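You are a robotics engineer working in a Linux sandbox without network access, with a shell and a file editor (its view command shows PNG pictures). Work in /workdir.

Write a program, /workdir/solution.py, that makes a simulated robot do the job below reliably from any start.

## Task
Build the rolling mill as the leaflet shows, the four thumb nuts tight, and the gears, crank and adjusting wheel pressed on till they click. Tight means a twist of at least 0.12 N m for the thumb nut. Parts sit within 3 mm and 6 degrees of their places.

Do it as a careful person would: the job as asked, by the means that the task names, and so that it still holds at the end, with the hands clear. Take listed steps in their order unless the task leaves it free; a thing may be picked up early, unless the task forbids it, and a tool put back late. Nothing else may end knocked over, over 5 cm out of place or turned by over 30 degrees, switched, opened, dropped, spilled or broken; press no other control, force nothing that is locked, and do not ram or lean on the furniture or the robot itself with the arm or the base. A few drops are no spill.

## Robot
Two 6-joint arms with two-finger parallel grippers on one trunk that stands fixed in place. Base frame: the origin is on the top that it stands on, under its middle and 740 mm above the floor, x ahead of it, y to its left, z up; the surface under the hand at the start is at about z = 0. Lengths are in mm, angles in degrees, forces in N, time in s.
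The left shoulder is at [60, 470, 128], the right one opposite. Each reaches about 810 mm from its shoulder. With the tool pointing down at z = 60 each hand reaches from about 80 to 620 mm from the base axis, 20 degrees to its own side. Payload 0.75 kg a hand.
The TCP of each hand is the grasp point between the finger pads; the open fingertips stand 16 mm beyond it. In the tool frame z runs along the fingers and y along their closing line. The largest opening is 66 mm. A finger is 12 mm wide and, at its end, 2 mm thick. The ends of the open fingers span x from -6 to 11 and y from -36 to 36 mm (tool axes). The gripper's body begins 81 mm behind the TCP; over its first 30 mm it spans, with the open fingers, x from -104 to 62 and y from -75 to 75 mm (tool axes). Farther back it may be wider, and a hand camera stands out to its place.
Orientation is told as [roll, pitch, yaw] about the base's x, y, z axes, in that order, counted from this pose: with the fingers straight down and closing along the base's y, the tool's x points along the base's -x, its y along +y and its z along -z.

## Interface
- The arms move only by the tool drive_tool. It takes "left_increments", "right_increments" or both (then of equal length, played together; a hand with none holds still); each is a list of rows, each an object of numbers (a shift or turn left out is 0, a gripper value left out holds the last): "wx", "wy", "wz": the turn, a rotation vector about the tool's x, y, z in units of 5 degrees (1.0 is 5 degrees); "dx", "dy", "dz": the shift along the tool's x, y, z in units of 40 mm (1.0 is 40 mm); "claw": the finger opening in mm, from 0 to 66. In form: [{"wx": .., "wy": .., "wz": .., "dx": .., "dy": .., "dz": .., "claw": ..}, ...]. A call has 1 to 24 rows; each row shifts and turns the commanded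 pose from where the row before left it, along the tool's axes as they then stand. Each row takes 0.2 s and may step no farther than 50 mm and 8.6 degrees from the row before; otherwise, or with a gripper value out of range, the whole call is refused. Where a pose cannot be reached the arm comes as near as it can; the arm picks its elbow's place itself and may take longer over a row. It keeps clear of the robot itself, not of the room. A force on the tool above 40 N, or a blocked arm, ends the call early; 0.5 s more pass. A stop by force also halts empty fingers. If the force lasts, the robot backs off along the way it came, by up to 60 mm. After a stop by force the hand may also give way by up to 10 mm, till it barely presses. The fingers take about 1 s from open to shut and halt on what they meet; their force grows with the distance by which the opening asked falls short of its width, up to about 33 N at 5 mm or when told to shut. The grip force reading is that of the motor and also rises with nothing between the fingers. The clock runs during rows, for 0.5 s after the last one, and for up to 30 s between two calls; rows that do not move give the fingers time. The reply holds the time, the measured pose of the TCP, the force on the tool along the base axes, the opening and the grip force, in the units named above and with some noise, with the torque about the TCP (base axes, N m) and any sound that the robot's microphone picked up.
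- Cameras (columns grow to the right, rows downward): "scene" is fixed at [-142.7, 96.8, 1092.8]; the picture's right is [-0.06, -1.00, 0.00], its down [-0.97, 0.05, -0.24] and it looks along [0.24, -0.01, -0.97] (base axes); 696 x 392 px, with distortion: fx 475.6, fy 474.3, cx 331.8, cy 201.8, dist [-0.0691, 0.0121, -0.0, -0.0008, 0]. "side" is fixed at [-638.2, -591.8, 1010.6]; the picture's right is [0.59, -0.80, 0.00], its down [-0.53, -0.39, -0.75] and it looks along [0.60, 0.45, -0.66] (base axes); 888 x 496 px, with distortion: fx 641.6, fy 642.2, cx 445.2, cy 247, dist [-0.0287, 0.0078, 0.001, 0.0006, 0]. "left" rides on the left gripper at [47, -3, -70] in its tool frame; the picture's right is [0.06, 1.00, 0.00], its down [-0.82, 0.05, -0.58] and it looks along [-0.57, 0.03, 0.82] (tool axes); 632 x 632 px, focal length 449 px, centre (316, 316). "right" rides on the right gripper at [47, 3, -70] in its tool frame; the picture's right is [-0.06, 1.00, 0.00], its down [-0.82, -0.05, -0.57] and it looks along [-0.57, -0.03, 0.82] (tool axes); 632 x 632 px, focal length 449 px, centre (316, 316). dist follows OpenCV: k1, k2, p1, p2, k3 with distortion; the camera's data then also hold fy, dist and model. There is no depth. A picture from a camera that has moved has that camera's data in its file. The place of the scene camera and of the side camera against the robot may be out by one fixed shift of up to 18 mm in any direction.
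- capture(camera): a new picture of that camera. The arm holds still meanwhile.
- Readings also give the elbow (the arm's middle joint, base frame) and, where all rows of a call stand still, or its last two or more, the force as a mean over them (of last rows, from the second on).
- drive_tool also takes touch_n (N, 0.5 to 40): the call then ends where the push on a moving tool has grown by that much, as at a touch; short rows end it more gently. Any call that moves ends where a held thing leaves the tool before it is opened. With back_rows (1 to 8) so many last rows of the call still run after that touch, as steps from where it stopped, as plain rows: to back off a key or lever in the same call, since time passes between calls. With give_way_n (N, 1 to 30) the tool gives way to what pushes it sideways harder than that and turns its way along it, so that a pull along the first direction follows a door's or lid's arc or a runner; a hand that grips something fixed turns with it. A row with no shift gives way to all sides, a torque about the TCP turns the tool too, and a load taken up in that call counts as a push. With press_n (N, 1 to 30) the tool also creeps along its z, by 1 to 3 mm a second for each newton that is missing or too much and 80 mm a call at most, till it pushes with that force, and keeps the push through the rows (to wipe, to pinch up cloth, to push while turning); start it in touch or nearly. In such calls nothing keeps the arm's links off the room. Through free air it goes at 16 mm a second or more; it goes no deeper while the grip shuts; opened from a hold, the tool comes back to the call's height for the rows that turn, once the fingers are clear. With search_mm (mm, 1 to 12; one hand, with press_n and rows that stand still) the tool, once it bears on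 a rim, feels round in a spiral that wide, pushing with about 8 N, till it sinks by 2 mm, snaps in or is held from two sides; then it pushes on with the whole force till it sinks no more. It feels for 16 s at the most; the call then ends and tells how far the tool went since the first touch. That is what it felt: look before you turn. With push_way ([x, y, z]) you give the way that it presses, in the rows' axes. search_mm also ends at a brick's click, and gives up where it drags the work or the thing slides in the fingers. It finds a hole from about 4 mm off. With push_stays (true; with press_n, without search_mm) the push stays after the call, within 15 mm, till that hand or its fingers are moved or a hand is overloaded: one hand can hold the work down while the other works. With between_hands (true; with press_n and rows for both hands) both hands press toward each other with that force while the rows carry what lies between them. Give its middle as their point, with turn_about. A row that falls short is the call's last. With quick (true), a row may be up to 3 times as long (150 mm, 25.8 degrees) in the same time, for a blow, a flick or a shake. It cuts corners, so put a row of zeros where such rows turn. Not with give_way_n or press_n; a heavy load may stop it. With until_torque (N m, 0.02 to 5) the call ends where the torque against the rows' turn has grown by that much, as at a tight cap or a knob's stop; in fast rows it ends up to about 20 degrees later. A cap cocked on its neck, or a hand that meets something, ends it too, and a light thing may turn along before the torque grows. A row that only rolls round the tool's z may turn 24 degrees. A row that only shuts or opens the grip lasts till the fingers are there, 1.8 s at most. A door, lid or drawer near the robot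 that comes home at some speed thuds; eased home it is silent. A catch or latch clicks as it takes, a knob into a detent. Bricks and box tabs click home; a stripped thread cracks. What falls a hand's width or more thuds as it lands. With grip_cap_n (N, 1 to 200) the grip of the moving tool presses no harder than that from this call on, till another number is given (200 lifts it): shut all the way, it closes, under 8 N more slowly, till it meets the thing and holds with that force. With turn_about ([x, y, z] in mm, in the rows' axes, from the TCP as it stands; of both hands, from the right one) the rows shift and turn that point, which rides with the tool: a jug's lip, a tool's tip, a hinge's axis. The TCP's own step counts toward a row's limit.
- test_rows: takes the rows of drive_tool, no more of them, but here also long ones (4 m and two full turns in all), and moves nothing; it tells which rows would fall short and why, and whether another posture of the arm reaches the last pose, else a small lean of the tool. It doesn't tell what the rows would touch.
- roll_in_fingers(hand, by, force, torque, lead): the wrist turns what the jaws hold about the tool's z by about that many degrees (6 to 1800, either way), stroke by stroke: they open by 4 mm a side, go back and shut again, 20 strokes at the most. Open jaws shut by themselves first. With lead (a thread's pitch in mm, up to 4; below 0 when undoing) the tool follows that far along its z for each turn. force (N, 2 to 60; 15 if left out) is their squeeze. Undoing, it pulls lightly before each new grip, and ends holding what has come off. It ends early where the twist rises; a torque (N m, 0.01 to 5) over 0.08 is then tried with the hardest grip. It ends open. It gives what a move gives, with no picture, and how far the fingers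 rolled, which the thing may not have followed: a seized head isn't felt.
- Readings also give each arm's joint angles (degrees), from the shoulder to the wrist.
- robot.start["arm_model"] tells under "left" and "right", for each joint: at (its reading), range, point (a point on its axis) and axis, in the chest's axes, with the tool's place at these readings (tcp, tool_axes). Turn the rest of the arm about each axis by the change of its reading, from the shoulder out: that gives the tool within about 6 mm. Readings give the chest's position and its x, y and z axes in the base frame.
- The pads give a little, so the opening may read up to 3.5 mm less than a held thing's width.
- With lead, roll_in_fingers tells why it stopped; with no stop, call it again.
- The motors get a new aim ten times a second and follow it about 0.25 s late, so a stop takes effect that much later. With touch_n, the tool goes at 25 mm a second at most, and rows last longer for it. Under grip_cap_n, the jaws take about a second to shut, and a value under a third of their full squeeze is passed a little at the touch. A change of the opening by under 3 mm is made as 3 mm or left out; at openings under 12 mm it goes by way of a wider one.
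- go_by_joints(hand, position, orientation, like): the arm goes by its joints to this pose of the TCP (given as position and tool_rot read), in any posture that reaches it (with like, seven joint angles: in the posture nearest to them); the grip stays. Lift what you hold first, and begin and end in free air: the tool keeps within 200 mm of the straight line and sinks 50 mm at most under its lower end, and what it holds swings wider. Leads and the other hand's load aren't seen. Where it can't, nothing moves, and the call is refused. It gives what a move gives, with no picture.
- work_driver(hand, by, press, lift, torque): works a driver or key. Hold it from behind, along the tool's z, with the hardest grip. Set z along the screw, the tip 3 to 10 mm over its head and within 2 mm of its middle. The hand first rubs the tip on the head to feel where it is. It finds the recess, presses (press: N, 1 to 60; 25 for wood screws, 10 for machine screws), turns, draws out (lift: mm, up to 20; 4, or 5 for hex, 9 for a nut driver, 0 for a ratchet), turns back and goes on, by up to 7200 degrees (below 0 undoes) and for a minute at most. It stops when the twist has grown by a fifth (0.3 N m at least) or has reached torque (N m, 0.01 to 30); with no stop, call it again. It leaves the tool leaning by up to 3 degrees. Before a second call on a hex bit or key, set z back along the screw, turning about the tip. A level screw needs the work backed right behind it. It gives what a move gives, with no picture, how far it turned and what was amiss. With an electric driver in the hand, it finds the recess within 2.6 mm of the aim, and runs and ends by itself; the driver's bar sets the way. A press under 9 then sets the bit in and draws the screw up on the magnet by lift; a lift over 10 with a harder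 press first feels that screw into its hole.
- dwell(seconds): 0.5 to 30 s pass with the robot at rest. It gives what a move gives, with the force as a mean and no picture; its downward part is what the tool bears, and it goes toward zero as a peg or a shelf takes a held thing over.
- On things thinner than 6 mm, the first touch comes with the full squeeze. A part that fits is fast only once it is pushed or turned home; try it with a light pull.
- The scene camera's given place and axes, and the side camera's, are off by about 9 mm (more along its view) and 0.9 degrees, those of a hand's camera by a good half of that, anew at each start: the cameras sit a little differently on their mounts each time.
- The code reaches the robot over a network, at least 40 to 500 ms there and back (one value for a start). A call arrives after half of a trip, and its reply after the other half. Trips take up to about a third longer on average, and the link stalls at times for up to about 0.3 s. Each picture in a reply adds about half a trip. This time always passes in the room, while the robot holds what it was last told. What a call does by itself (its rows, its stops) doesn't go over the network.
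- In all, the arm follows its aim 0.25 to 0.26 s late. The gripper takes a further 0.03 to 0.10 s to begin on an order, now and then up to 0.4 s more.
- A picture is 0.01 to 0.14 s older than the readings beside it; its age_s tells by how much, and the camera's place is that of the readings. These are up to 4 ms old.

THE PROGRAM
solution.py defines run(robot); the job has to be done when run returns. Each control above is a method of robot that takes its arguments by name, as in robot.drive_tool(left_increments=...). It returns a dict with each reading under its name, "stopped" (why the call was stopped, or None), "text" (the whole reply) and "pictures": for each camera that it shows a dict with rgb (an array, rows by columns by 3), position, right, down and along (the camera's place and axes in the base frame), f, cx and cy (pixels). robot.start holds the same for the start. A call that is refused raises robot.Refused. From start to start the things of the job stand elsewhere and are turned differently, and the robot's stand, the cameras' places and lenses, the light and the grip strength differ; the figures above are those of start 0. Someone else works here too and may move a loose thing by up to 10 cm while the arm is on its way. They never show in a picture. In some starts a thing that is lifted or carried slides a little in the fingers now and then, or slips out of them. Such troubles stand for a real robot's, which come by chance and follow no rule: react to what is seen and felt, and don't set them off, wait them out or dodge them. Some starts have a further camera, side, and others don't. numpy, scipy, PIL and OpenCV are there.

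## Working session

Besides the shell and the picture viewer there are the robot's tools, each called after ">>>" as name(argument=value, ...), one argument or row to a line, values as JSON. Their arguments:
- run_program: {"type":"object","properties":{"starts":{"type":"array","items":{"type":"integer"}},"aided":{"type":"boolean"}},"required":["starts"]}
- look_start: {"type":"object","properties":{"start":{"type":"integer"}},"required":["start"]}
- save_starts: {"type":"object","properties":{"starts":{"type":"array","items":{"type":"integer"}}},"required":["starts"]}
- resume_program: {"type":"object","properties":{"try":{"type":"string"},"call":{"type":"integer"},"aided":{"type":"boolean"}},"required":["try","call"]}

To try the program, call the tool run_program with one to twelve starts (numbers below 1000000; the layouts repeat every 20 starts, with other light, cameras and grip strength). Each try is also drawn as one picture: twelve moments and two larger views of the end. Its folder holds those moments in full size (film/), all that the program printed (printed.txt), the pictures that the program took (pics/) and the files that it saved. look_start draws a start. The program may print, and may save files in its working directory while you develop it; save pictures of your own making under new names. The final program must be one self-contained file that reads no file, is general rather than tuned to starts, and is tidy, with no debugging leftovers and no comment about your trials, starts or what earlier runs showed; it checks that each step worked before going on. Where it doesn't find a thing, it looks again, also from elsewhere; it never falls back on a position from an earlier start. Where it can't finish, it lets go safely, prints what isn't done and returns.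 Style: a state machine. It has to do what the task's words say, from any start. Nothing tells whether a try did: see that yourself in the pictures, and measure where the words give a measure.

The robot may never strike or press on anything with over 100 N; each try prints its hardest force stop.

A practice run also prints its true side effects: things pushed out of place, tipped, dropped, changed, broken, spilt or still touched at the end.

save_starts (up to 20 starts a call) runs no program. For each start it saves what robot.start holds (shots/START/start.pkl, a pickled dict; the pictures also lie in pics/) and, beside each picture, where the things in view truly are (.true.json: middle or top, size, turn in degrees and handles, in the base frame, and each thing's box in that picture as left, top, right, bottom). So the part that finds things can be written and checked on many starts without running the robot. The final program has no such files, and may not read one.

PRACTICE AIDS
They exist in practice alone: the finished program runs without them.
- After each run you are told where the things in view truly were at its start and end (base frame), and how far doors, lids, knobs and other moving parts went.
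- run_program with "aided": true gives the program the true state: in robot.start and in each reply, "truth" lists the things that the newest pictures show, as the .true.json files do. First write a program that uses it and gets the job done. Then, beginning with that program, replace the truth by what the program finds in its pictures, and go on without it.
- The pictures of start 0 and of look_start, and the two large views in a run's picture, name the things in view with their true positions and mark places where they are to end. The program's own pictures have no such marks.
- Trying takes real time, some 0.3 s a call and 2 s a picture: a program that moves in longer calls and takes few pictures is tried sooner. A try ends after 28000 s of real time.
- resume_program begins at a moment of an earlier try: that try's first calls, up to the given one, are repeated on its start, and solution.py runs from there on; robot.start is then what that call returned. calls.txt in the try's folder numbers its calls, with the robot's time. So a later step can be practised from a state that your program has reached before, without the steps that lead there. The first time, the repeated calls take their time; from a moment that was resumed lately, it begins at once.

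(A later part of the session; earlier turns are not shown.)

```bash
cd /workdir; python3 dev/inserts.py 035 roller | cut -c1-200; python3 dev/inserts.py 035 bearing,block,yoke -b | cut -c1-220; python3 dev/inserts.py 035 nut | cut -c1-160 | head -80
```

```text
82 160 plain r off -0.4 -0.1 15.7 p-0 | lag xy 0.4,1.2 0.9,1.2 1.2,1.4 z 3 3 5 8 10 13 F12 | release p0 z0.9  SET:plain roller is not home') 
82 225 plain r off -0.6  1.4 16.3 p-2 | lag xy -0.3,0.1 -1.0,0.0 -1.0,0.0 z 3 3 6 8 11 13 F13 | release p-2 z0.4 
82 363 grooved off -0.5  0.1 16.6 p-1 | lag xy -0.2,0.2 0.2,0.2 0.3,0.1 z -2 1 3 5 8 10 F13 | release p-1 z0.5 
85 157 plain r off -0.2  0.5 18.1 p-0 | lag xy -0.3,0.3 -0.9,0.1 -0.6,-0.4 z 0 2 2 2 3 5 F4 | release p-0 z1.2 
85 308 grooved off -0.1 -0.2 18.2 p-0 | lag xy 0.6,-1.3 0.4,-1.4 -0.4,-1.6 z 3 3 3 2 2 F3 | release p-0 z0.5 
86 165 plain r off -0.1  0.0 17.0 p2 | lag xy -0.2,-0.0 -0.3,0.3 0.2,0.1 z -0 1 1 3 3 5 F5 | release p3 z0.9 
86 302 grooved off  0.1  0.2 16.3 p2 | lag xy -0.3,0.1 0.4,-0.1 0.0,0.1 z 0 -0 0 0 3 5 F8 | release p3 z1.1 
87 154 plain r off  0.5 -0.4 18.1 p1 | lag xy 0.4,0.8 0.1,0.9 -0.2,0.8 z 1 2 4 6 8 11 F13 | release p2 z1.1  SET:plain roller is not home') 
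87 204 plain r off  0.1 -0.1 19.4 p0 | lag xy 0.1,-0.4 -0.4,-0.0 0.1,-0.2 z 2 4 5 8 10 13 F14 | release p2 z0.9 
87 326 grooved off  0.6  0.9 19.1 p3 | lag xy 0.6,0.5 -0.5,1.1 -0.3,1.1 z 3 4 6 8 10 13 F13 | release p4 z0.7 
89 149 plain r off  0.1 -0.2 15.2 p2 | lag xy -0.2,-0.2 0.2,-0.1 0.2,-0.1 z -1 -2 -2 1 3 5 F9 | release p3 z0.7 
89 274 grooved off  0.1 -0.2 17.2 p1 | lag xy 0.3,0.2 0.5,0.1 0.1,-0.1 z 0 0 0 1 2 F9 | release p3 z0.8 
90 155 plain r off -0.9  0.1 15.6 p-0 | lag xy -1.2,-0.3 -1.0,-0.4 -1.3,-0.2 z 0 2 4 9 11 14 F14 | SET:plain roller is held up on its way in')  p-10
90 193 plain r off  0.5  0.8 22.5 p-10 | lag xy 0.5,0.8 z 4 F15 | SET:plain roller is held up on its way in')  p-9
90 210 plain r off  0.2  0.5 20.9 p-10 | lag xy 0.9,0.0 0.8,0.1 0.6,0.2 z 3 6 10 F13 | SET:plain roller is held up on its way in')  p-10 SET:se is out of the right arm's reach")  SET:se is out of the 
91 154 plain r off  0.3 -0.8 16.2 p2 | lag xy 0.2,0.2 1.2,0.1 0.5,0.7 z 1 0 2 3 3 5 F6 | release p3 z0.9 
91 274 grooved off -0.1  0.5 20.1 p2 | lag xy 0.7,-0.4 0.9,-0.5 0.2,-0.6 z 2 1 3 3 3 5 F4 | release p3 z0.5 
93 155 plain r off  0.0 -0.6 15.1 p2 | lag xy -0.4,-0.5 -0.5,-0.4 -0.6,-1.1 z 3 0 2 3 5 7 F8 | release p3 z0.9 
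93 273 grooved off -0.1  0.1 16.8 p2 | lag xy -0.3,0.7 -0.6,0.9 -0.7,1.2 z 1 0 1 3 5 7 F9 | release p3 z0.7 
94 173 plain r off -0.2  0.2 17.9 p-0 | lag xy -0.5,0.2 -0.8,0.5 -0.6,0.2 z 1 2 2 2 3 5 F1 | release p-1 z0.5 
94 301 grooved off -0.9 -0.2 15.9 p-0 | lag xy 0.0,-0.6 -0.1,-0.7 -0.2,-0.3 z -0 -0 1 -0 F1 | release p2 z1.3 
96 146 plain r off -0.0  0.3 17.4 p2 | lag xy 0.5,0.6 -0.0,-0.2 -0.6,-0.0 z 0 1 2 3 5 8 F9 | release p2 z1.1 
96 292 grooved off  1.1 -0.1 16.5 p2 | lag xy 0.3,-0.3 -0.3,-0.1 -0.2,-1.1 z 2 3 3 4 5 7 F7 | release p3 z0.5 
97 178 plain r off -0.3 -0.1 18.3 p2 | lag xy -0.2,0.8 0.9,1.1 -0.6,1.2 z 1 3 4 5 5 7 F6 | release p2 z1.1 
97 323 grooved off -0.5 -0.5 19.4 p2 | lag xy -0.9,-1.6 -0.8,-1.7 -1.0,-1.7 z 3 2 1 2 2 F4 | release p3 z0.8 
99 146 plain r off -0.0 -0.7 16.8 p-0 | lag xy -0.2,-0.5 0.0,-0.6 0.4,-0.7 z 0 1 3 4 5 5 F2 | release p-0 z0.8 
99 265 grooved off -0.3  0.5 19.4 p-0 | lag xy 0.2,0.1 -0.2,0.3 0.3,0.2 z -0 -1 -1 -0 F1 | release p0 z1.1 
87 411 pressur off -0.2 -0.5 41.6 p-0 | lag xy -1.1,0.6 -0.5,0.4 -0.2,0.4 z -1 2 -0 1 5 8 F14 | SET:pressure block is held up on its way in'  p-0
87 430 pressur off -0.3 -0.4 44.0 p-0 | lag xy -0.5,0.1 -1.1,0.2 -1.2,0.2 z 0 -1 -0 -0 4 8 F16 | SET:pressure block is held up on its way in'  p0
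93 449 yoke off -0.1 -0.5 24.4 p-0 | lag xy 0.1,-1.8 1.6,-2.0 2.2,-2.0 z 0 3 7 18 F17 | SET:yoke is held up on its way in')  p1
96 330 pressur off  0.1  0.2 44.4 p-0 | lag xy 0.9,0.5 1.0,0.4 1.1,0.3 z 3 3 8 20 F13 | SET:pressure block is held up on its way in'  p-0
82 511 thumb n off  0.4 -0.1  0.7 p0 | lag xy 0.5,-0.2 z 2 F7 | release p-0 z-0.2 
82 544 thumb n off  0.2 -0.2  9.7 p-1 | lag xy -0.1,-0.5 -0.1,-0.5 0.0,-0.6 z -0 2 5 F12 | screw p-2 z7.2
82 702 thumb n off  1.0  0.2  0.2 p0 | lag xy 0.9,0.1 z 2 F4 | release p0 z-0.5 
82 743 thumb n off -0.8 -0.6  8.2 p-1 | lag xy -0.8,-0.7 -0.8,-0.9 -0.8,-0.8 z 1 3 6 8 F13 | screw p-2 z7.1
82 874 thumb n off -0.7 -0.0 11.6 p-8 | lag xy -0.7,0.1 -0.8,0.7 z 3 5 F13 | SET:thumb nut is held up on its way in')  p-9
82 888 thumb n off -0.3  0.7  9.7 p-8 | lag xy -0.7,-1.4 -0.6,-1.4 z 2 4 F12 | screw p-8 z7.4
82 1068 thumb n off  0.5  0.8 13.0 p-7 | lag xy 0.1,1.0 -0.3,1.2 z 4 7 F16 | SET:thumb nut is held up on its way in')  p-7
82 1083 thumb n off -0.2  0.9 14.0 p-10 | lag xy -0.4,0.8 -0.5,0.8 z 4 7 F14 | SET:thumb nut is held up on its way in')  p-10
82 1105 thumb n off  0.6 -0.7 11.3 p-10 | lag xy -0.3,-1.4 -0.4,-1.8 -0.4,-1.8 z 2 5 7 10 F13 | screw p-11 z9.4
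85 452 thumb n off  0.0 -0.1  0.7 p0 | lag xy 0.4,0.2 z 2 F10 | release p0 z0.1 
85 484 thumb n off -0.1  0.1  8.7 p-1 | lag xy -0.4,0.7 -0.4,0.7 -0.4,0.7 z 0 3 5 8 F15 | screw p-2 z6.8
85 619 thumb n off  0.4 -0.2 -0.1 p-0 | lag xy 0.5,-0.3 z 2 F8 | release p-0 z-0.2 
85 673 thumb n off  0.3  0.4  9.2 p-1 | lag xy 0.7,0.3 0.7,0.2 0.7,0.1 z 1 3 6 F13 | screw p-2 z7.2
85 804 thumb n off  0.1  0.0  9.7 p0 | lag xy -0.4,0.3 -0.4,0.3 -0.4,0.3 z -0 2 5 F13 | screw p0 z7.0
86 453 thumb n off  0.4 -0.2  0.5 p-0 | lag xy 0.5,-0.4 z 1 F8 | release p-1 z-0.2 
86 484 thumb n off  0.3  0.1  8.9 p-0 | lag xy 0.3,-0.1 0.4,-0.1 0.5,-0.0 z 1 4 6 F13 | screw p-1 z8.1
86 617 thumb n off  0.7 -0.3  0.7 p-0 | lag xy 1.0,0.0 z 1 F6 | release p-1 z-0.3 
86 648 thumb n off  0.4 -0.4  9.1 p-0 | lag xy 0.7,-0.1 0.7,-0.1 0.8,-0.0 z 1 3 6 8 F14 | screw p-2 z7.7
86 789 thumb n off  0.4 -0.8  7.9 p-0 | lag xy 0.3,-0.9 0.3,-0.8 0.2,-0.7 z 2 4 7 9 F14 | screw p-2 z7.9
86 944 thumb n off -0.5 -0.4 10.7 p-2 | lag xy -0.2,-0.5 -0.3,-0.5 -0.3,-0.4 z 2 4 6 9 11 F14 | screw p-3 z8.5
87 523 thumb n off  0.1  0.8  0.3 p-0 | lag xy 0.1,-0.2 z 2 F1 | release p-0 z-0.0 
87 554 thumb n off -0.5 -0.6  7.4 p-0 | lag xy -0.5,-0.5 -0.5,-0.5 -0.4,-0.4 z 2 4 7 9 F13 | screw p-1 z7.5
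87 737 thumb n off  0.1  0.7  0.1 p-0 | lag xy 0.3,0.3 z 2 F9 | release p-0 z-0.0 
87 768 thumb n off -0.6  0.4  9.2 p-1 | lag xy 0.3,-0.3 0.3,-0.3 0.4,-0.3 z 0 3 5 7 F13 | SET:thumb nut is held up on its way in')  p-9
87 834 thumb n off -0.1  0.2 11.1 p-7 | lag xy -0.1,0.2 -0.2,0.2 z 3 6 F13 | SET:thumb nut is held up on its way in')  p-14
87 849 thumb n off  0.1 -0.2 12.8 p-16 | lag xy 0.1,-0.2 0.1,-0.3 z 4 6 F16 | SET:thumb nut is held up on its way in')  p-18
87 864 thumb n off  0.2 -0.5 12.9 p-20 | lag xy 0.2,-0.6 z 4 F15 | SET:thumb nut is held up on its way in')  p-22
87 918 thumb n off -0.7 -0.0  9.5 p-1 | lag xy 1.0,0.3 0.9,0.3 0.9,0.2 z 1 4 6 F13 | screw p-1 z7.6
87 1064 thumb n off  0.1  0.7  9.5 p-0 | lag xy -1.0,-0.1 -0.9,-0.1 -1.0,-0.0 z -0 2 4 7 F13 | screw p-2 z6.7
87 1211 thumb n off  0.7 -0.1  9.8 p-0 | lag xy -1.4,-0.5 -1.3,-0.4 -1.4,-0.4 z 3 5 8 10 12 15 F13 | screw p-2 z7.3
89 428 thumb n off  0.0 -0.6  1.4 p-1 | lag xy -0.3,-0.5 z 2 F9 | release p-1 z0.3 
89 461 thumb n off -0.0 -0.8  8.2 p-1 | lag xy -0.3,-0.4 -0.2,-0.5 -0.3,-0.5 z 1 4 6 F13 | screw p-1 z7.6
89 584 thumb n off  0.8 -0.4  2.6 p-1 | lag xy -0.2,-0.3 -0.7,-0.7 z 3 4 F4 | release p-1 z1.0 
89 616 thumb n off  0.8 -0.4  9.7 p-1 | lag xy 0.9,0.3 0.8,0.3 0.8,0.2 z 0 2 5 7 F14 | screw p-1 z7.2
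89 774 thumb n off -0.5 -0.8 11.3 p-1 | lag xy -0.6,-0.5 -0.5,0.2 -0.1,0.3 z 2 3 4 7 9 12 F13 | screw p-2 z7.1
89 899 thumb n off -0.1  0.1  9.4 p-0 | lag xy -0.3,0.0 -0.4,0.3 -0.4,0.3 z 0 3 5 8 10 F13 | screw p-1 z6.9
91 429 thumb n off -0.3 -0.5  0.5 p-1 | lag xy -0.3,-0.5 z 2 F7 | release p-1 z0.0 
91 461 thumb n off  0.6 -0.3  9.6 p0 | lag xy 0.2,0.5 0.1,0.5 0.2,0.5 z 0 3 5 8 10 F15 | screw p-1 z7.2
91 606 thumb n off  0.2  0.1  0.8 p-0 | lag xy 0.3,-0.1 z 1 F11 | release p-1 z-0.0 
91 637 thumb n off  0.2  0.0  9.9 p-1 | lag xy -0.7,1.4 -0.7,1.4 -0.6,1.5 z -0 2 5 7 10 12 F16 | screw p-2 z6.8
91 774 thumb n off -0.0  0.2 10.8 p-8 | lag xy 0.0,0.4 -0.0,0.5 0.4,1.0 z 3 5 7 F13 | screw p-8 z8.5
91 905 thumb n off  0.5  0.3  9.5 p-1 | lag xy 1.0,0.6 1.0,0.6 1.0,0.6 z 1 3 6 8 F13 | screw p-2 z8.0
93 501 thumb n off -0.6 -0.2  3.2 p-0 | lag xy -0.2,0.1 0.1,-0.5 z 2 3 F9 | release p-1 z0.2 
93 533 thumb n off -0.5  0.4  8.2 p-0 | lag xy -1.1,0.1 -1.0,0.0 -0.8,0.0 z 1 4 6 9 11 F15 | screw p-2 z7.3
93 662 thumb n off  0.0 -0.9  2.1 p-1 | lag xy -0.5,0.0 z 1 F2 | release p-2 z0.2 
93 693 thumb n off -0.1 -0.1  9.2 p-1 | lag xy -0.1,-0.4 0.0,-0.3 0.0,-0.3 z 1 3 6 F13 | screw p-2 z7.7
93 836 thumb n off -0.3 -0.7 11.3 p-0 | lag xy 1.2,-0.7 -0.2,-1.3 -0.2,-1.3 z 1 2 4 7 F13 | screw p-1 z7.0
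93 991 thumb n off -1.1  0.2  9.1 p-2 | lag xy -1.0,0.6 -1.0,0.7 -1.0,0.8 z 1 4 6 F13 | screw p-3 z7.5
94 465 thumb n off  0.2  0.4  0.1 p-0 | lag xy 0.3,0.4 z 2 F10 | release p-1 z0.2 
94 496 thumb n off  0.1  0.9  9.5 p-0 | lag xy -0.3,0.6 -0.4,0.8 -0.3,0.9 z 2 3 5 8 10 13 F18 | screw p-1 z7.4
94 642 thumb n off -0.5 -0.7  0.1 p-1 | lag xy -0.4,-0.8 z 2 F8 | release p-1 z0.3 
94 673 thumb n off -0.3  0.7  7.3 p-0 | lag xy -0.2,0.7 -0.3,0.8 -0.2,0.9 z 2 4 6 9 F15 | screw p-2 z7.3
94 807 thumb n off -0.6 -0.5  9.5 p-1 | lag xy 0.2,-0.5 0.2,-0.5 0.2,-0.5 z 0 3 5 8 F13 | screw p-1 z7.5
94 942 thumb n off -0.1  0.2  8.6 p0 | lag xy 0.6,0.0 0.6,-0.0 z 1 4 F13 | screw p0 z7.5
96 468 thumb n off  0.4  0.3  0.9 p-0 | lag xy 0.2,0.5 z 1 F5 | release p-1 z-0.6 
96 500 thumb n off -0.6 -0.2  8.8 p-2 | lag xy -0.9,-0.2 -0.9,-0.2 -0.8,-0.2 z 1 3 6 8 11 13 F16 | screw p-3 z7.6
96 672 thumb n off -0.5  0.0 -0.2 p1 | lag xy -0.5,0.1 z 2 F10 | release p1 z-0.5 
96 723 thumb n off -0.8  0.4  7.7 p-2 | lag xy 1.2,1.2 1.2,1.2 1.1,1.1 z 1 3 6 8 F13 | screw p-3 z7.1
96 858 thumb n off -0.7  0.8  9.9 p-8 | lag xy -0.7,0.9 -0.6,0.9 -0.7,0.9 z 3 5 8 F14 | screw p-8 z8.9
96 990 thumb n off  0.5 -0.3  9.6 p-1 | lag xy -1.1,0.4 -1.1,0.3 -1.1,0.5 z 1 3 6 F12 | screw p-2 z8.0
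97 501 thumb n off  0.0  0.4  0.8 p0 | lag xy -0.1,0.8 z 2 F4 | release p0 z0.8 
97 534 thumb n off  0.7 -0.8  9.9 p-0 | lag xy -1.3,-0.4 -1.1,-0.4 -1.0,-0.4 z 0 3 5 7 F14 | screw p-1 z7.2
97 658 thumb n off  0.2  0.4  1.8 p-1 | lag xy 0.4,0.5 z 1 F2 | release p-0 z-0.2 
97 746 thumb n off  0.4  0.7  7.9 p-1 | lag xy 0.6,1.0 0.7,1.0 0.7,1.0 z 1 4 6 9 F15 | screw p-1 z7.2
97 892 thumb n off  0.3 -0.1 10.2 p-1 | lag xy 0.3,-0.2 0.4,-0.3 0.2,0.4 z 2 3 4 7 9 F12 | screw p-2 z7.0
97 1075 thumb n off  0.1  0.1  9.2 p-1 | lag xy -0.7,0.8 -0.6,0.8 -0.6,0.8 z 0 3 5 8 10 13 F16 | screw p-2 z7.4
99 418 thumb n off  0.1  0.5  1.2 p-1 | lag xy 0.4,0.2 0.8,-0.1 z 2 4 F8 | release p-1 z0.4 
99 460 thumb n off -0.4 -0.7  8.8 p-1 | lag xy -0.7,-0.8 -0.5,-0.9 z 1 3 F12 | screw p-2 z7.7
99 582 thumb n off -0.8 -0.1  0.5 p-1 | lag xy -0.7,-0.1 z 2 F7 | release p-1 z0.4 
99 638 thumb n off -0.1  0.7  8.7 p-5 | lag xy -1.0,-1.2 -1.0,-1.2 -0.9,-1.2 z 1 3 6 8 F15 | screw p-5 z7.2
99 803 thumb n off -0.3 -0.2 11.2 p-0 | lag xy -0.4,0.1 -0.3,0.4 -0.2,0.4 z 1 2 4 7 9 F13 | screw p-1 z7.3
99 959 thumb n off -0.4  0.6  9.1 p-0 | lag xy -0.7,1.1 -0.6,1.1 -0.6,1.2 z 1 4 6 8 F13 | screw p-2 z7.7
```

```bash
cd /workdir; grep -n "" runs/035_start82/log.txt | awk -F'[][]' '$2+0>=155 && $2+0<=200' | cut -d: -f2- | cut -c1-190 | head -70
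```

```text
[ 156  589]    creep r 6 off [ 1.1  0.4 -3.3  0.1 -0.3 -0. ]
[ 157  591]    sight r plain roller True 0.60 1009 [ 0.36 -0.04  0.57 -0.01 -0.55 -0.08] alt 0.61
[ 157  591]    sight r frame True 0.64 1855 [ 0.36 -0.02 -0.05 -0.06 -0.02 -0.03] alt 0.64
[ 157  591]    sight r bottom bearing True 0.56  143 [ 0.1   0.26  0.07 -0.13 -0.   -0.05] 
[ 157  591]    sight r bottom bearing True 0.44  434 [ 0.09 -0.19  0.42  0.11 -0.05  0.04] 
[ 160  598]    creep r 3 off [-0.4 -0.1 -1.6 -0.1  0.   0.3]
[ 160  598] == insert plain roller inhand [-1.42  0.05 -2.1  -0.15 -0.06 -0.16] off seat [-0.39 -0.08 15.65 -0.09  0.05  0.28]
[ 161  599]      feed lag [ 0.4  1.2  0.3  0.3 -0.1  0.1] dq [ 0.   0.1 -0.   0.3 -0.1  0. ] F [0.9, 4.1, -3.6]
[ 162  602]      feed lag [ 0.9  1.2 -0.9  0.3  0.   0.1] dq [ 0.   0.2 -0.5  0.3  0.3  0. ] F [0.7, 3.5, -3.3]
[ 163  605]      feed lag [ 1.2  1.4  1.2  0.3  0.1 -0.2] dq [ 0.   0.4 -0.4  0.3  0.2 -0.2] F [1.1, 1.3, -2.4]
[ 164  608]      feed lag [ 1.3  1.2  3.4  0.3  0.2 -0.2] dq [ 0.   0.6 -0.4  0.3  0.  -0.2] F [-0.1, 0.7, -1.5]
[ 165  609]      feed lag [ 1.1  0.3  3.1  0.2  0.1 -0.2] dq [-0.   0.5 -0.2  0.2 -0.1 -0.3] F [-1.0, -1.2, 0.1]
[ 166  612]      feed lag [ 0.8  0.2  5.4  0.3  0.2 -0.1] dq [-0.1  0.6 -0.   0.3 -0.4 -0.3] F [-0.3, 2.8, 4.0]
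[ 167  615]      feed lag [ 0.4  0.2  7.8  0.3  0.3 -0.2] dq [-0.1  0.7  0.3  0.3 -0.7 -0.4] F [0.1, 1.5, 9.1]
[ 168  618]      feed lag [ 0.2  0.1 10.3  0.3  0.4 -0.2] dq [-0.1  0.9  0.5  0.3 -0.9 -0.4] F [-0.5, 1.0, 10.2]
[ 169  621]      feed lag [-0.4  0.2 13.   0.3  0.8 -0.2] dq [-0.1  1.2  0.4  0.3 -0.8 -0.4] F [-0.5, 0.2, 11.6]
[ 170  624]    sight r plain roller True 0.66  928 [ 0.1  -0.02  0.09 -0.01 -0.55 -0.  ] alt 0.68
[ 170  624]    sight r frame True 0.65 1214 [-0.11  0.1  -0.48 -0.01  0.01 -0.03] alt 0.65
[ 170  624]    sight r bottom bearing True 0.67  370 [-0.44  0.02  0.41 -0.01  0.36 -0.05] 
[ 170  624]    sight r bottom bearing True 0.51  419 [ 0.7  -0.03  0.02  0.1  -0.02 -0.1 ] 
[ 170  624] == release plain roller inhand [-1.45  0.05 -2.14 -0.17  0.49 -0.16] off seat [ 0.37  0.52  0.86  0.33  0.28 -0.19]
[ 171  632]    bear 0 F [1.6 6.7 2.9] [-0.58 -0.05  1.68  0.61  0.35 -0.16]
[ 172  636]    grip 42 -> 41.6 0.1 
[ 173  639] == check plain roller 
[ 174  640]    grip 66 -> 65.7 0.0 
[ 175  642]    sight r frame True 0.64 2031 [0.52 0.05 0.19 0.06 0.01 0.03] alt 0.64
[ 175  643]    sight r bottom bearing True 0.62  467 [ 0.27  0.16 -0.24  0.02  0.14 -0.09] 
[ 175  643]    sight r bottom bearing True 0.49  378 [ 0.47  0.09 -0.34  0.02 -0.02 -0.12] 
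[ 175  643]    sight r plain roller True 0.68  845 [ 0.67  0.16  3.23  0.   -0.78 -0.14] alt 0.67
[ 175  643] SETBACK check plain roller Setback('the plain roller is not home')
[ 175  643] == recover plain roller 
[ 176  645] == search plain roller 
[ 176  645] == choose plain roller  off seat [ 0.5   0.13  3.05 -0.   -0.75 -0.14]
[ 176  645] == reach plain roller 
[ 178  649]    travel r [170.98  23.22 153.67] off [ 0.57 -1.07  3.69 -0.05  0.36  0.3 ] q [77. 32. 59. -2. 91. -2.]
[ 179  652]    sight r plain roller True 0.67  911 [ 0.32  0.06 -0.17 -0.   -0.38 -0.29] alt 0.67
[ 180  653]    grip 46 -> 45.6 0.1 
[ 182  657]    creep r 1 off [-1.4  1.4  0.6  0.3 -0.1  0.1]
[ 183  659]    sight r plain roller True 0.61 1027 [-0.15  0.19 -0.79  0.    0.02  0.02] alt 0.63
[ 187  665]    creep r 4 off [ 0.  -0.3  0.1  0.  -0.   0. ]
[ 187  665] == grasp plain roller 
[ 188  668]    grip 0 -> 31.7 32.9 
[ 190  674]    sight r plain roller True 0.63 1007 [-2.59 -0.14  0.78 -0.12  2.13  0.43] alt 0.62
[ 190  674] == carry plain roller inhand [-2.12  0.08 -0.78 -0.15 -2.12 -0.42]
[ 191  677]    travel r [170.56  21.44 199.65] off [-0.49  1.09  0.07  0.12 -0.31 -0.16] q [ 77.  34.  47.  -2. 103.  -2.]
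[ 191  677] == align plain roller inhand [-2.12  0.08 -0.78 -0.15 -2.12 -0.42]
[ 192  680]    sight r plain roller True 0.62 1006 [-0.06  0.02 -0.03  0.01  0.06  0.01] alt 0.62
[ 192  680]    sight r frame True 0.73  887 [ 0.39 -0.44 -0.2   0.03  0.04  0.05] alt 0.73
[ 192  680]    sight r bottom bearing True 0.54  245 [ 0.86  0.38  0.03  0.01 -0.06 -0.04] 
[ 198  695]    creep r 6 off [-0.   0.3 -0.5 -0.1  0.3 -0.1]
[ 199  697]    sight r plain roller True 0.63 1002 [-0.02  0.01 -0.03 -0.05  0.06  0.01] alt 0.63
[ 199  698]    sight r frame True 0.64 1763 [-0.2  -0.02 -0.06 -0.05  0.05  0.01] alt 0.64
[ 199  698]    sight r bottom bearing True 0.61  126 [ 0.14  0.14  0.01 -0.04 -0.01 -0.04] 
[ 199  698]    sight r bottom bearing True 0.46  378 [ 0.51  0.18 -0.67 -0.02  0.   -0.03] 
```

```bash
cd /workdir; awk -F'[][]' '$2+0>=1220 && $2+0<=1268' runs/035_start93/log.txt | grep -v "sight r \(bottom\|spacer\|pressure\|thumb\|yoke\|plain\|grooved\)" | cut -c1-190 | head -90
```

```text
[1221 3880]    creep r 4 off [ 0.3 -0.6  0.8 -0.2  0.1  0.3]
[1221 3880] == grasp crank 
[1222 3881]    grip 0 -> 20.1 30.3 
[1224 3884]    sight r crank True 0.73 1189 [-2.8  -0.1   1.01 -0.56 -0.6  -0.39] alt 0.73
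[1224 3884] == carry crank inhand [-2.21 -0.1  -2.13 -0.68  0.61  0.09]
[1225 3892]    travel r [249.4  -80.45  75.49] off [-6.54 -5.32 -0.79  1.49 -0.98  0.17] q [  39.   19.  119.   86.   61. -133.]
[1225 3892] == align crank inhand [-2.21 -0.1  -2.13 -0.68  0.61  0.09]
[1226 3893]    sight r crank True 0.72 1193 [-0.02  0.04 -0.19 -0.12  0.59 -0.02] alt 0.72
[1226 3894]    sight r frame True 0.58  948 [-1.77 -1.28 -0.01 -0.18  0.26  0.22] alt 0.59
[1226 3894]    sight r gear True 0.43  218 [-0.45 -0.1  -0.31  0.02  0.05 -0.  ] 
[1226 3894]    sight r gear True 0.69  640 [-0.21  0.17 -0.29 -0.16 -0.26 -0.  ] 
[1227 3896]    sight r crank True 0.71 1194 [-0.06  0.02 -0.12 -0.08  0.33  0.03] alt 0.71
[1227 3897]    sight r frame True 0.60  950 [-0.36 -0.33 -0.27 -0.08  0.12  0.05] alt 0.60
[1227 3897]    sight r gear False 0.36  231 [-0.04  0.02 -0.24  0.02  0.06  0.  ] 
[1227 3897]    sight r gear True 0.71  650 [-0.14  0.09 -0.18 -0.1  -0.18 -0.  ] 
[1229 3900]    creep r 2 off [-1.   0.   0.9  0.5  0.3 -0.4]
[1229 3900] == insert crank inhand [-2.07 -0.17 -1.99 -0.84 -0.29 -0.  ] off seat [-0.98  0.01 18.59  0.46  0.29 -0.42]
[1230 3901]      feed lag [-0.3  1.1  0.5  0.6  0.5 -0.5] dq [ 0.2 -0.2 -0.1 -0.6 -0.2 -0.1] F [-3.0, -4.2, 0.2]
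[1231 3902]      feed lag [ 0.7  1.1  0.2  0.6  0.5 -0.5] dq [ 0.2 -0.3 -0.1 -0.8 -0.2  0.1] F [-2.1, -4.3, 1.2]
[1232 3909]      feed lag [ 0.6  1.4  5.1  0.6  0.4 -0.5] dq [ 0.9 -0.1 -0.3 -0.2 -0.6  0.2] F [-4.5, -12.5, 3.2]
[1233 3916]      feed lag [ 2.2  1.8 10.7  0.7 -0.  -0.2] dq [ 1.6  0.1 -0.8  0.3 -0.6  0.7] F [-4.9, -19.3, 5.6]
[1234 3919]    sight r crank True 0.71 1181 [-0.1   0.14  0.38  0.07  1.5   0.29] alt 0.72
[1234 3919]    sight r frame True 0.53 1023 [-0.18 -0.24 -0.05 -0.07  0.19  0.  ] alt 0.53
[1234 3919]    sight r gear True 0.69  898 [-0.16  0.38 -0.22 -0.02 -0.08 -0.  ] 
[1234 3919] == wriggle crank inhand [-1.57 -0.2  -2.26 -0.66 -1.74 -0.21]
[1235 3931]    bear 2 F [ 1.2 -4.6 -0.4] [ 2.52  1.39 11.61  0.86  0.72 -0.9 ]
[1236 3938]    bear 4 F [ 2.7 -7.9  0.1] [ 1.25  1.02  7.47  0.69  0.79 -0.61]
[1237 3946]    bear 0 F [-3.1 -7.1  1.9] [ 1.34  1.27  7.46  0.47  0.56 -0.51]
[1237 3946] == insert crank inhand [-1.57 -0.2  -2.26 -0.66 -1.74 -0.21] off seat [ 1.34  1.27  7.46  0.47  0.56 -0.51]
[1238 3951]      feed lag [ 1.4  1.3  2.4  0.4  0.5 -0.4] dq [ 0.5 -0.4 -0.2 -0.5 -0.4  0.4] F [-3.3, -10.1, 2.6]
[1239 3957]      feed lag [ 1.4  1.6  4.9  0.5  0.5 -0.5] dq [ 0.9 -0.3 -0.3 -0.3 -0.7  0.4] F [-2.8, -10.4, 3.3]
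[1240 3962]      feed lag [ 1.2  1.6  7.1  0.5  0.4 -0.4] dq [ 1.2 -0.2 -0.4  0.  -0.8  0.4] F [-3.8, -15.9, 5.4]
[1241 3964]    sight r crank True 0.70 1184 [-0.18  0.1   0.06  0.21  1.23  0.14] alt 0.71
[1241 3964]    sight r frame True 0.57 1000 [-0.34 -0.25 -0.02 -0.02  0.16  0.01] alt 0.56
[1241 3964]    sight r gear True 0.39  109 [ 0.81 -0.13  0.03  0.   -0.03  0.  ] 
[1241 3965]    sight r gear True 0.69  929 [-0.25  0.34 -0.03 -0.02 -0.08 -0.  ] 
[1241 3965] == wriggle crank inhand [-1.3  -0.2  -2.35 -0.42 -2.94 -0.23]
[1242 3977]    bear 2 F [  0.6 -10.7   2.7] [ 0.95  1.66  6.9   0.62  0.87 -0.5 ]
[1243 3985]    bear 4 F [  2.5 -12.2   0.9] [ 0.89  1.47  6.63  0.55  0.77 -0.6 ]
[1244 3991]    bear 5 F [  0.  -14.9   4.9] [ 0.97  1.43  6.34  0.45  0.56 -0.57]
[1245 3999]    bear 5 F [  1.8 -18.2  -0.9] [ 0.55  1.81  6.04  0.58  0.67 -0.7 ]
[1246 4006]    bear 5 F [ -1.5 -20.4   1.2] [ 0.71  2.05  5.77  0.65  0.77 -0.59]
[1247 4014]    bear 5 F [  5.4 -11.4   1.1] [ 0.85  1.27  5.25  0.31  0.65 -0.43]
[1248 4022]    bear 0 F [-2.6 -5.6  0.5] [ 1.04  1.39  5.27  0.39  0.65 -0.38]
[1248 4022] == insert crank inhand [-1.3  -0.2  -2.35 -0.42 -2.94 -0.23] off seat [ 1.04  1.39  5.27  0.39  0.65 -0.38]
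[1249 4027]      feed lag [ 1.1  1.5  2.5  0.3  0.6 -0.4] dq [ 0.6 -0.5 -0.1 -0.6 -0.7  0.6] F [-1.6, -10.5, 3.2]
[1250 4032]      feed lag [ 0.9  1.6  4.9  0.4  0.6 -0.3] dq [ 1.  -0.3 -0.3 -0.5 -0.8  0.7] F [-2.8, -14.5, 4.3]
[1251 4037]      feed lag [ 1.   1.7  7.4  0.3  0.5 -0.3] dq [ 1.3 -0.2 -0.3 -0.1 -1.1  0.7] F [-3.3, -15.6, 5.9]
[1252 4040]    sight r crank True 0.72 1188 [-0.22  0.03  0.31  0.17  0.62  0.21] alt 0.73
[1252 4040]    sight r frame True 0.56 1011 [-0.35 -0.06 -0.16  0.01  0.1   0.06] alt 0.57
[1252 4040]    sight r gear True 0.38  123 [ 0.5  -0.14  0.12 -0.04 -0.02 -0.  ] 
[1252 4040]    sight r gear True 0.67  955 [-0.12  0.31 -0.21 -0.03  0.   -0.  ] 
[1252 4040] == wriggle crank inhand [-1.16 -0.17 -2.62 -0.18 -3.53 -0.33]
[1253 4052]    bear 2 F [-0.2 -9.7  3.3] [ 0.77  1.46  5.28  0.47  0.81 -0.45]
[1254 4059]    bear 4 F [  2.5 -11.8   1.3] [ 0.66  1.48  5.27  0.63  0.83 -0.67]
[1255 4065]    bear 5 F [  0.4 -15.    5.7] [ 0.73  1.4   5.07  0.52  0.62 -0.64]
[1256 4072]    bear 5 F [  2.5 -11.7  -3.7] [-1.23  1.64 -0.51  0.88  1.04 -0.74]
[1257 4079]    bear 0 F [-4.4 -8.7  4.6] [ 0.18  1.74 -0.13  0.74  0.62 -0.65]
[1257 4079] == insert crank inhand [-1.16 -0.17 -2.62 -0.18 -3.53 -0.33] off seat [ 0.18  1.74 -0.13  0.74  0.62 -0.65]
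[1258 4084]      feed lag [ 0.2  1.8  2.8  0.7  0.6 -0.6] dq [ 0.6 -0.2 -0.2 -0.7 -0.5  0.2] F [-2.8, -11.9, 4.7]
[1259 4086]    sight r crank True 0.68 1126 [-0.41 -0.09  1.33 -0.25 -0.37  0.02] alt 0.70
[1259 4086]    sight r frame True 0.56 1016 [-0.28 -0.43  0.11 -0.02  0.08  0.06] alt 0.57
[1259 4086]    sight r gear False 0.37  157 [-0.22 -0.06 -0.47 -0.08  0.04 -0.  ] 
[1259 4086]    sight r gear True 0.68 1012 [-0.07  0.17 -0.08 -0.02  0.01 -0.  ] 
[1259 4086] == press crank inhand [-1.09 -0.17 -3.62 -0.38 -3.12 -0.45] off seat [ 0.24  1.05  1.87  0.41  0.18 -0.64]
[1260 4098]    bear 2 F [ 1.  -9.4  2.4] [ 0.14  1.72  0.69  0.19  0.16 -0.18]
[1261 4106]    bear 4 F [  1.3 -15.6   2.7] [ 0.04  1.84  0.5   0.29  0.16 -0.17]
[1262 4112]   <drive_tool> heard: snap
[1262 4112]    bear 6 F [  2.2 -17.1   1. ] [ 0.03  1.36 -2.39  0.39  0.6  -0.54]
[1263 4121]    bear 0 F [ -3.1 -11.8   6. ] [ 0.26  1.43 -2.63  0.55  0.83 -0.75]
[1263 4121] == release crank inhand [-1.09 -0.17 -3.62 -0.38 -3.12 -0.45] off seat [ 0.26  1.43 -2.63  0.55  0.83 -0.75]
[1264 4124]    grip 31.1 -> 30.9 0.0 
[1265 4125] == check crank 
[1266 4125]    grip 66 -> 66.0 0.0 
[1267 4127]    sight r frame True 0.55 1008 [-0.57 -0.1  -0.29 -0.01  0.16  0.05] alt 0.54
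[1267 4127]    sight r gear False 0.23  252 [-0.46  0.51 -0.43 -0.04 -0.03  0.  ] 
[1267 4127]    sight r gear True 0.66  903 [-0.05  0.16 -0.2  -0.03 -0.02 -0.  ] 
[1267 4127]    sight r crank True 0.72 1354 [-0.15  0.39  2.33 -0.89  0.02 -0.02] alt 0.72
[1267 4127] == choose adjusting wheel  off seat [-0.13  0.31  2.26 -0.88  0.02 -0.02]
[1267 4128] == reach adjusting wheel 
[1268 4131]    travel r [ 126.84 -290.57  105.65] off [-2.89 -3.21 -2.98  0.62 -1.25  0.76] q [ 68. -29. 141.   3.  66.  -2.]
```

```bash
cd /workdir; awk -F'[][]' '$2+0>=1186 && $2+0<=1245' runs/035_start86/log.txt | grep -v "sight r \(bottom\|spacer\|pressure\|thumb\|yoke\|plain\|grooved\|gear\|frame\)" | cut -c1-170 | head -70
```

```text
[1187 3673]    creep r 4 off [ 0.1  1.   0.4  0.2  0.  -0.2]
[1187 3673] == insert crank inhand [-0.23 -0.26  0.56 -0.52 -0.98  1.99] off seat [ 0.07  0.98 18.12  0.2   0.03 -0.16]
[1188 3675]      feed lag [ 0.8  0.6  0.2  0.2 -0.  -0.2] dq [ 0.  -0.1 -0.  -0.1 -0.1 -0.1] F [0.0, -3.6, 1.2]
[1189 3681]      feed lag [ 0.8  0.8  2.7  0.2 -0.1 -0.1] dq [ 0.5 -0.1 -0.1  0.2  0.1  0. ] F [-0.7, -7.3, 2.3]
[1190 3687]      feed lag [ 1.2  1.1  7.   0.4 -0.2 -0.1] dq [ 1.2  0.1 -0.4  0.7  0.2  0.2] F [-2.0, -12.7, 3.8]
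[1191 3694]      feed lag [ 2.8  2.  11.9  0.8 -0.5 -0.2] dq [ 1.9  0.2 -0.7  1.1  0.2  0.2] F [-1.2, -18.2, 3.7]
[1192 3696]    sight r crank True 0.71 1081 [-1.2  -0.99  1.35 -5.05  8.16  2.89] STRAYED (narrow 0.56)
[1192 3696] == wriggle crank inhand [  1.83  -0.2   -0.91  -1.84 -10.34  -1.35]
[1193 3710]    bear 2 F [ 2.7 -2.7 -3.6] [ 3.83  1.62 14.01  0.11 -0.26 -0.27]
[1194 3719]    bear 4 F [ 4.2 -6.4 -3.2] [ 3.73  1.25 13.97  0.06 -0.21 -0.54]
[1195 3728]    bear 5 F [ 5.2 -8.3  1.8] [ 3.89  0.5  13.63 -0.14 -0.38 -0.44]
[1196 3737]    bear 5 F [ 2.9 -7.8 -5.2] [ 0.83 -0.57  9.5  -0.34  0.51 -0.54]
[1197 3746]    bear 0 F [-0.2 -4.   1.3] [ 1.21  0.07  9.34 -0.15  0.26 -0.37]
[1197 3746] == insert crank inhand [  1.83  -0.2   -0.91  -1.84 -10.34  -1.35] off seat [ 1.21  0.07  9.34 -0.15  0.26 -0.37]
[1198 3751]      feed lag [ 1.2  0.2  2.4 -0.1  0.3 -0.4] dq [ 0.6 -0.4  0.1  0.4  0.7 -0.1] F [-0.9, -7.9, 2.6]
[1199 3757]      feed lag [ 1.4  0.2  4.9 -0.1  0.2 -0.4] dq [ 1.  -0.3 -0.1  0.8  0.9 -0.1] F [-0.8, -14.2, 5.1]
[1200 3763]      feed lag [ 1.4  0.3  8.4 -0.1  0.1 -0.4] dq [ 1.6 -0.2 -0.3  1.3  1.2 -0. ] F [-1.6, -22.1, 7.6]
[1201 3764]    sight r crank True 0.68 1199 [-1.85 -0.64 -0.06 -3.35  9.47  0.65] STRAYED (narrow 0.60)
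[1201 3765] == wriggle crank inhand [  3.55  -0.26  -0.72  -1.98 -20.39  -1.89]
[1202 3779]    bear 2 F [-0.6 -4.2 -0.5] [ 1.14  0.43  8.22  0.04  0.23 -0.3 ]
[1203 3788]    bear 4 F [ 3.3 -9.7  1.2] [ 1.13  0.44  7.85  0.14  0.22 -0.3 ]
[1204 3795]    bear 5 F [  3.7 -11.9   4. ] [ 1.17  0.38  7.74  0.04  0.13 -0.26]
[1205 3803]    bear 5 F [  3.8 -13.1  -2. ] [ 0.97  0.46  7.65  0.14  0.13 -0.26]
[1206 3812]    bear 5 F [  0.6 -15.5   0.7] [ 0.68  0.42  7.52  0.14  0.13 -0.26]
[1207 3821]    bear 5 F [ 6.6 -9.3  0.1] [ 0.8  -0.09  7.38  0.01  0.06 -0.16]
[1208 3829]    bear 0 F [-1.3 -3.7  0.8] [ 0.85  0.17  7.25 -0.19 -0.04 -0.13]
[1208 3829] SETBACK wriggle crank Setback('the crank sticks on its shaft')
[1208 3829] == recover crank inhand [  3.55  -0.26  -0.72  -1.98 -20.39  -1.89]
[1209 3836] == carry crank inhand [  3.55  -0.26  -0.72  -1.98 -20.39  -1.89]
[1213 3861]    travel r [221.86 -97.68  77.78] off [-2.75 -0.75  0.4   0.57 -1.    0.82] q [  44.    9.  132.   93.   50. -154.]
[1213 3861] == align crank inhand [  3.55  -0.26  -0.72  -1.98 -20.39  -1.89]
[1214 3863]    sight r crank True 0.65 1216 [-0.16 -0.08 -0.5  -0.73  0.5  -0.19] alt 0.70
[1215 3865]    sight r crank True 0.66 1216 [ 0.04 -0.02 -0.15 -0.38 -0.27 -0.07] alt 0.70
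[1218 3870]    creep r 3 off [-2.2  1.6  0.5  0.3  0.2  0.1]
[1220 3876]    sight r crank True 0.64 1219 [-0.01  0.07 -0.13  0.02  0.09 -0.07] alt 0.68
[1222 3879]    creep r 2 off [-1.8  1.7 -0.4  0.4  0.3  0.1]
[1223 3881]    sight r crank True 0.64 1216 [ 0.01  0.01  0.1   0.02 -0.14 -0.01] alt 0.70
[1227 3887]    creep r 4 off [ 0.1  0.3 -0.3 -0.1 -0.   0.1]
[1227 3887] == insert crank inhand [  3.36  -0.47  -0.42  -2.97 -20.9   -1.97] off seat [ 0.06  0.27 17.44 -0.06 -0.01  0.09]
[1228 3888]      feed lag [ 0.9  0.   0.4 -0.1 -0.1  0. ] dq [ 0.1 -0.1  0.   0.2  0.   0.1] F [-2.1, -3.5, -0.2]
[1229 3894]      feed lag [ 1.5 -0.2  1.6 -0.1 -0.3 -0. ] dq [ 0.2 -0.1 -0.1  0.4  0.   0.1] F [-1.7, -4.5, 0.0]
[1230 3901]      feed lag [ 1.1 -0.3  1.3 -0.2 -0.2  0.2] dq [ 0.2 -0.1 -0.1  0.3 -0.1  0.3] F [-2.7, -5.9, 1.0]
[1231 3908]      feed lag [ 1.   0.1  5.9 -0.1 -0.4  0.1] dq [ 0.9  0.2 -0.4  0.9 -0.4  0.1] F [-3.7, -18.5, 7.3]
[1232 3910]    sight r crank True 0.67 1212 [ 0.05 -0.   -0.11 -0.09 -0.18 -0.07] alt 0.68
[1232 3911] == wriggle crank inhand [  3.3   -0.48  -0.36  -3.12 -20.76  -1.97]
[1233 3923]    bear 2 F [ 0.2 -7.6 -0.8] [ 0.97  0.02  6.46 -0.21 -0.54  0.06]
[1234 3931]    bear 4 F [  2.9 -10.2   0.8] [ 0.92 -0.13  6.33 -0.09 -0.2  -0.16]
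[1235 3938]    bear 5 F [  3.1 -10.3   3.4] [ 0.94 -0.22  6.3  -0.19 -0.29 -0.12]
[1236 3945]    bear 5 F [  4.  -14.   -2.8] [ 0.71  0.06  6.19  0.01 -0.11 -0.2 ]
[1237 3953]    bear 5 F [  0.8 -14.9   0.8] [ 0.99  0.07  5.84  0.03  0.05 -0.33]
[1238 3961]    bear 5 F [  5.6 -11.5   1.7] [ 0.98 -0.48  5.77  0.    0.07 -0.28]
[1239 3968]    bear 0 F [-2.1 -5.6  1.2] [ 1.1  -0.19  5.61 -0.15  0.03 -0.39]
[1239 3968] SETBACK wriggle crank Setback('the crank sticks on its shaft')
[1239 3968] == recover crank inhand [  3.3   -0.48  -0.36  -3.12 -20.76  -1.97]
[1240 3975] == carry crank inhand [  3.3   -0.48  -0.36  -3.12 -20.76  -1.97]
[1244 3994]    travel r [221.86 -97.99  77.63] off [-1.86  1.04  0.65 -0.45 -0.7  -0.08] q [ 45.   9. 132. -87. -46.  25.]
[1244 3994] == align crank inhand [  3.3   -0.48  -0.36  -3.12 -20.76  -1.97]
[1245 3995]    sight r crank True 0.67 1213 [-0.03  0.05  0.51  0.44 -0.01  0.01] alt 0.70
```

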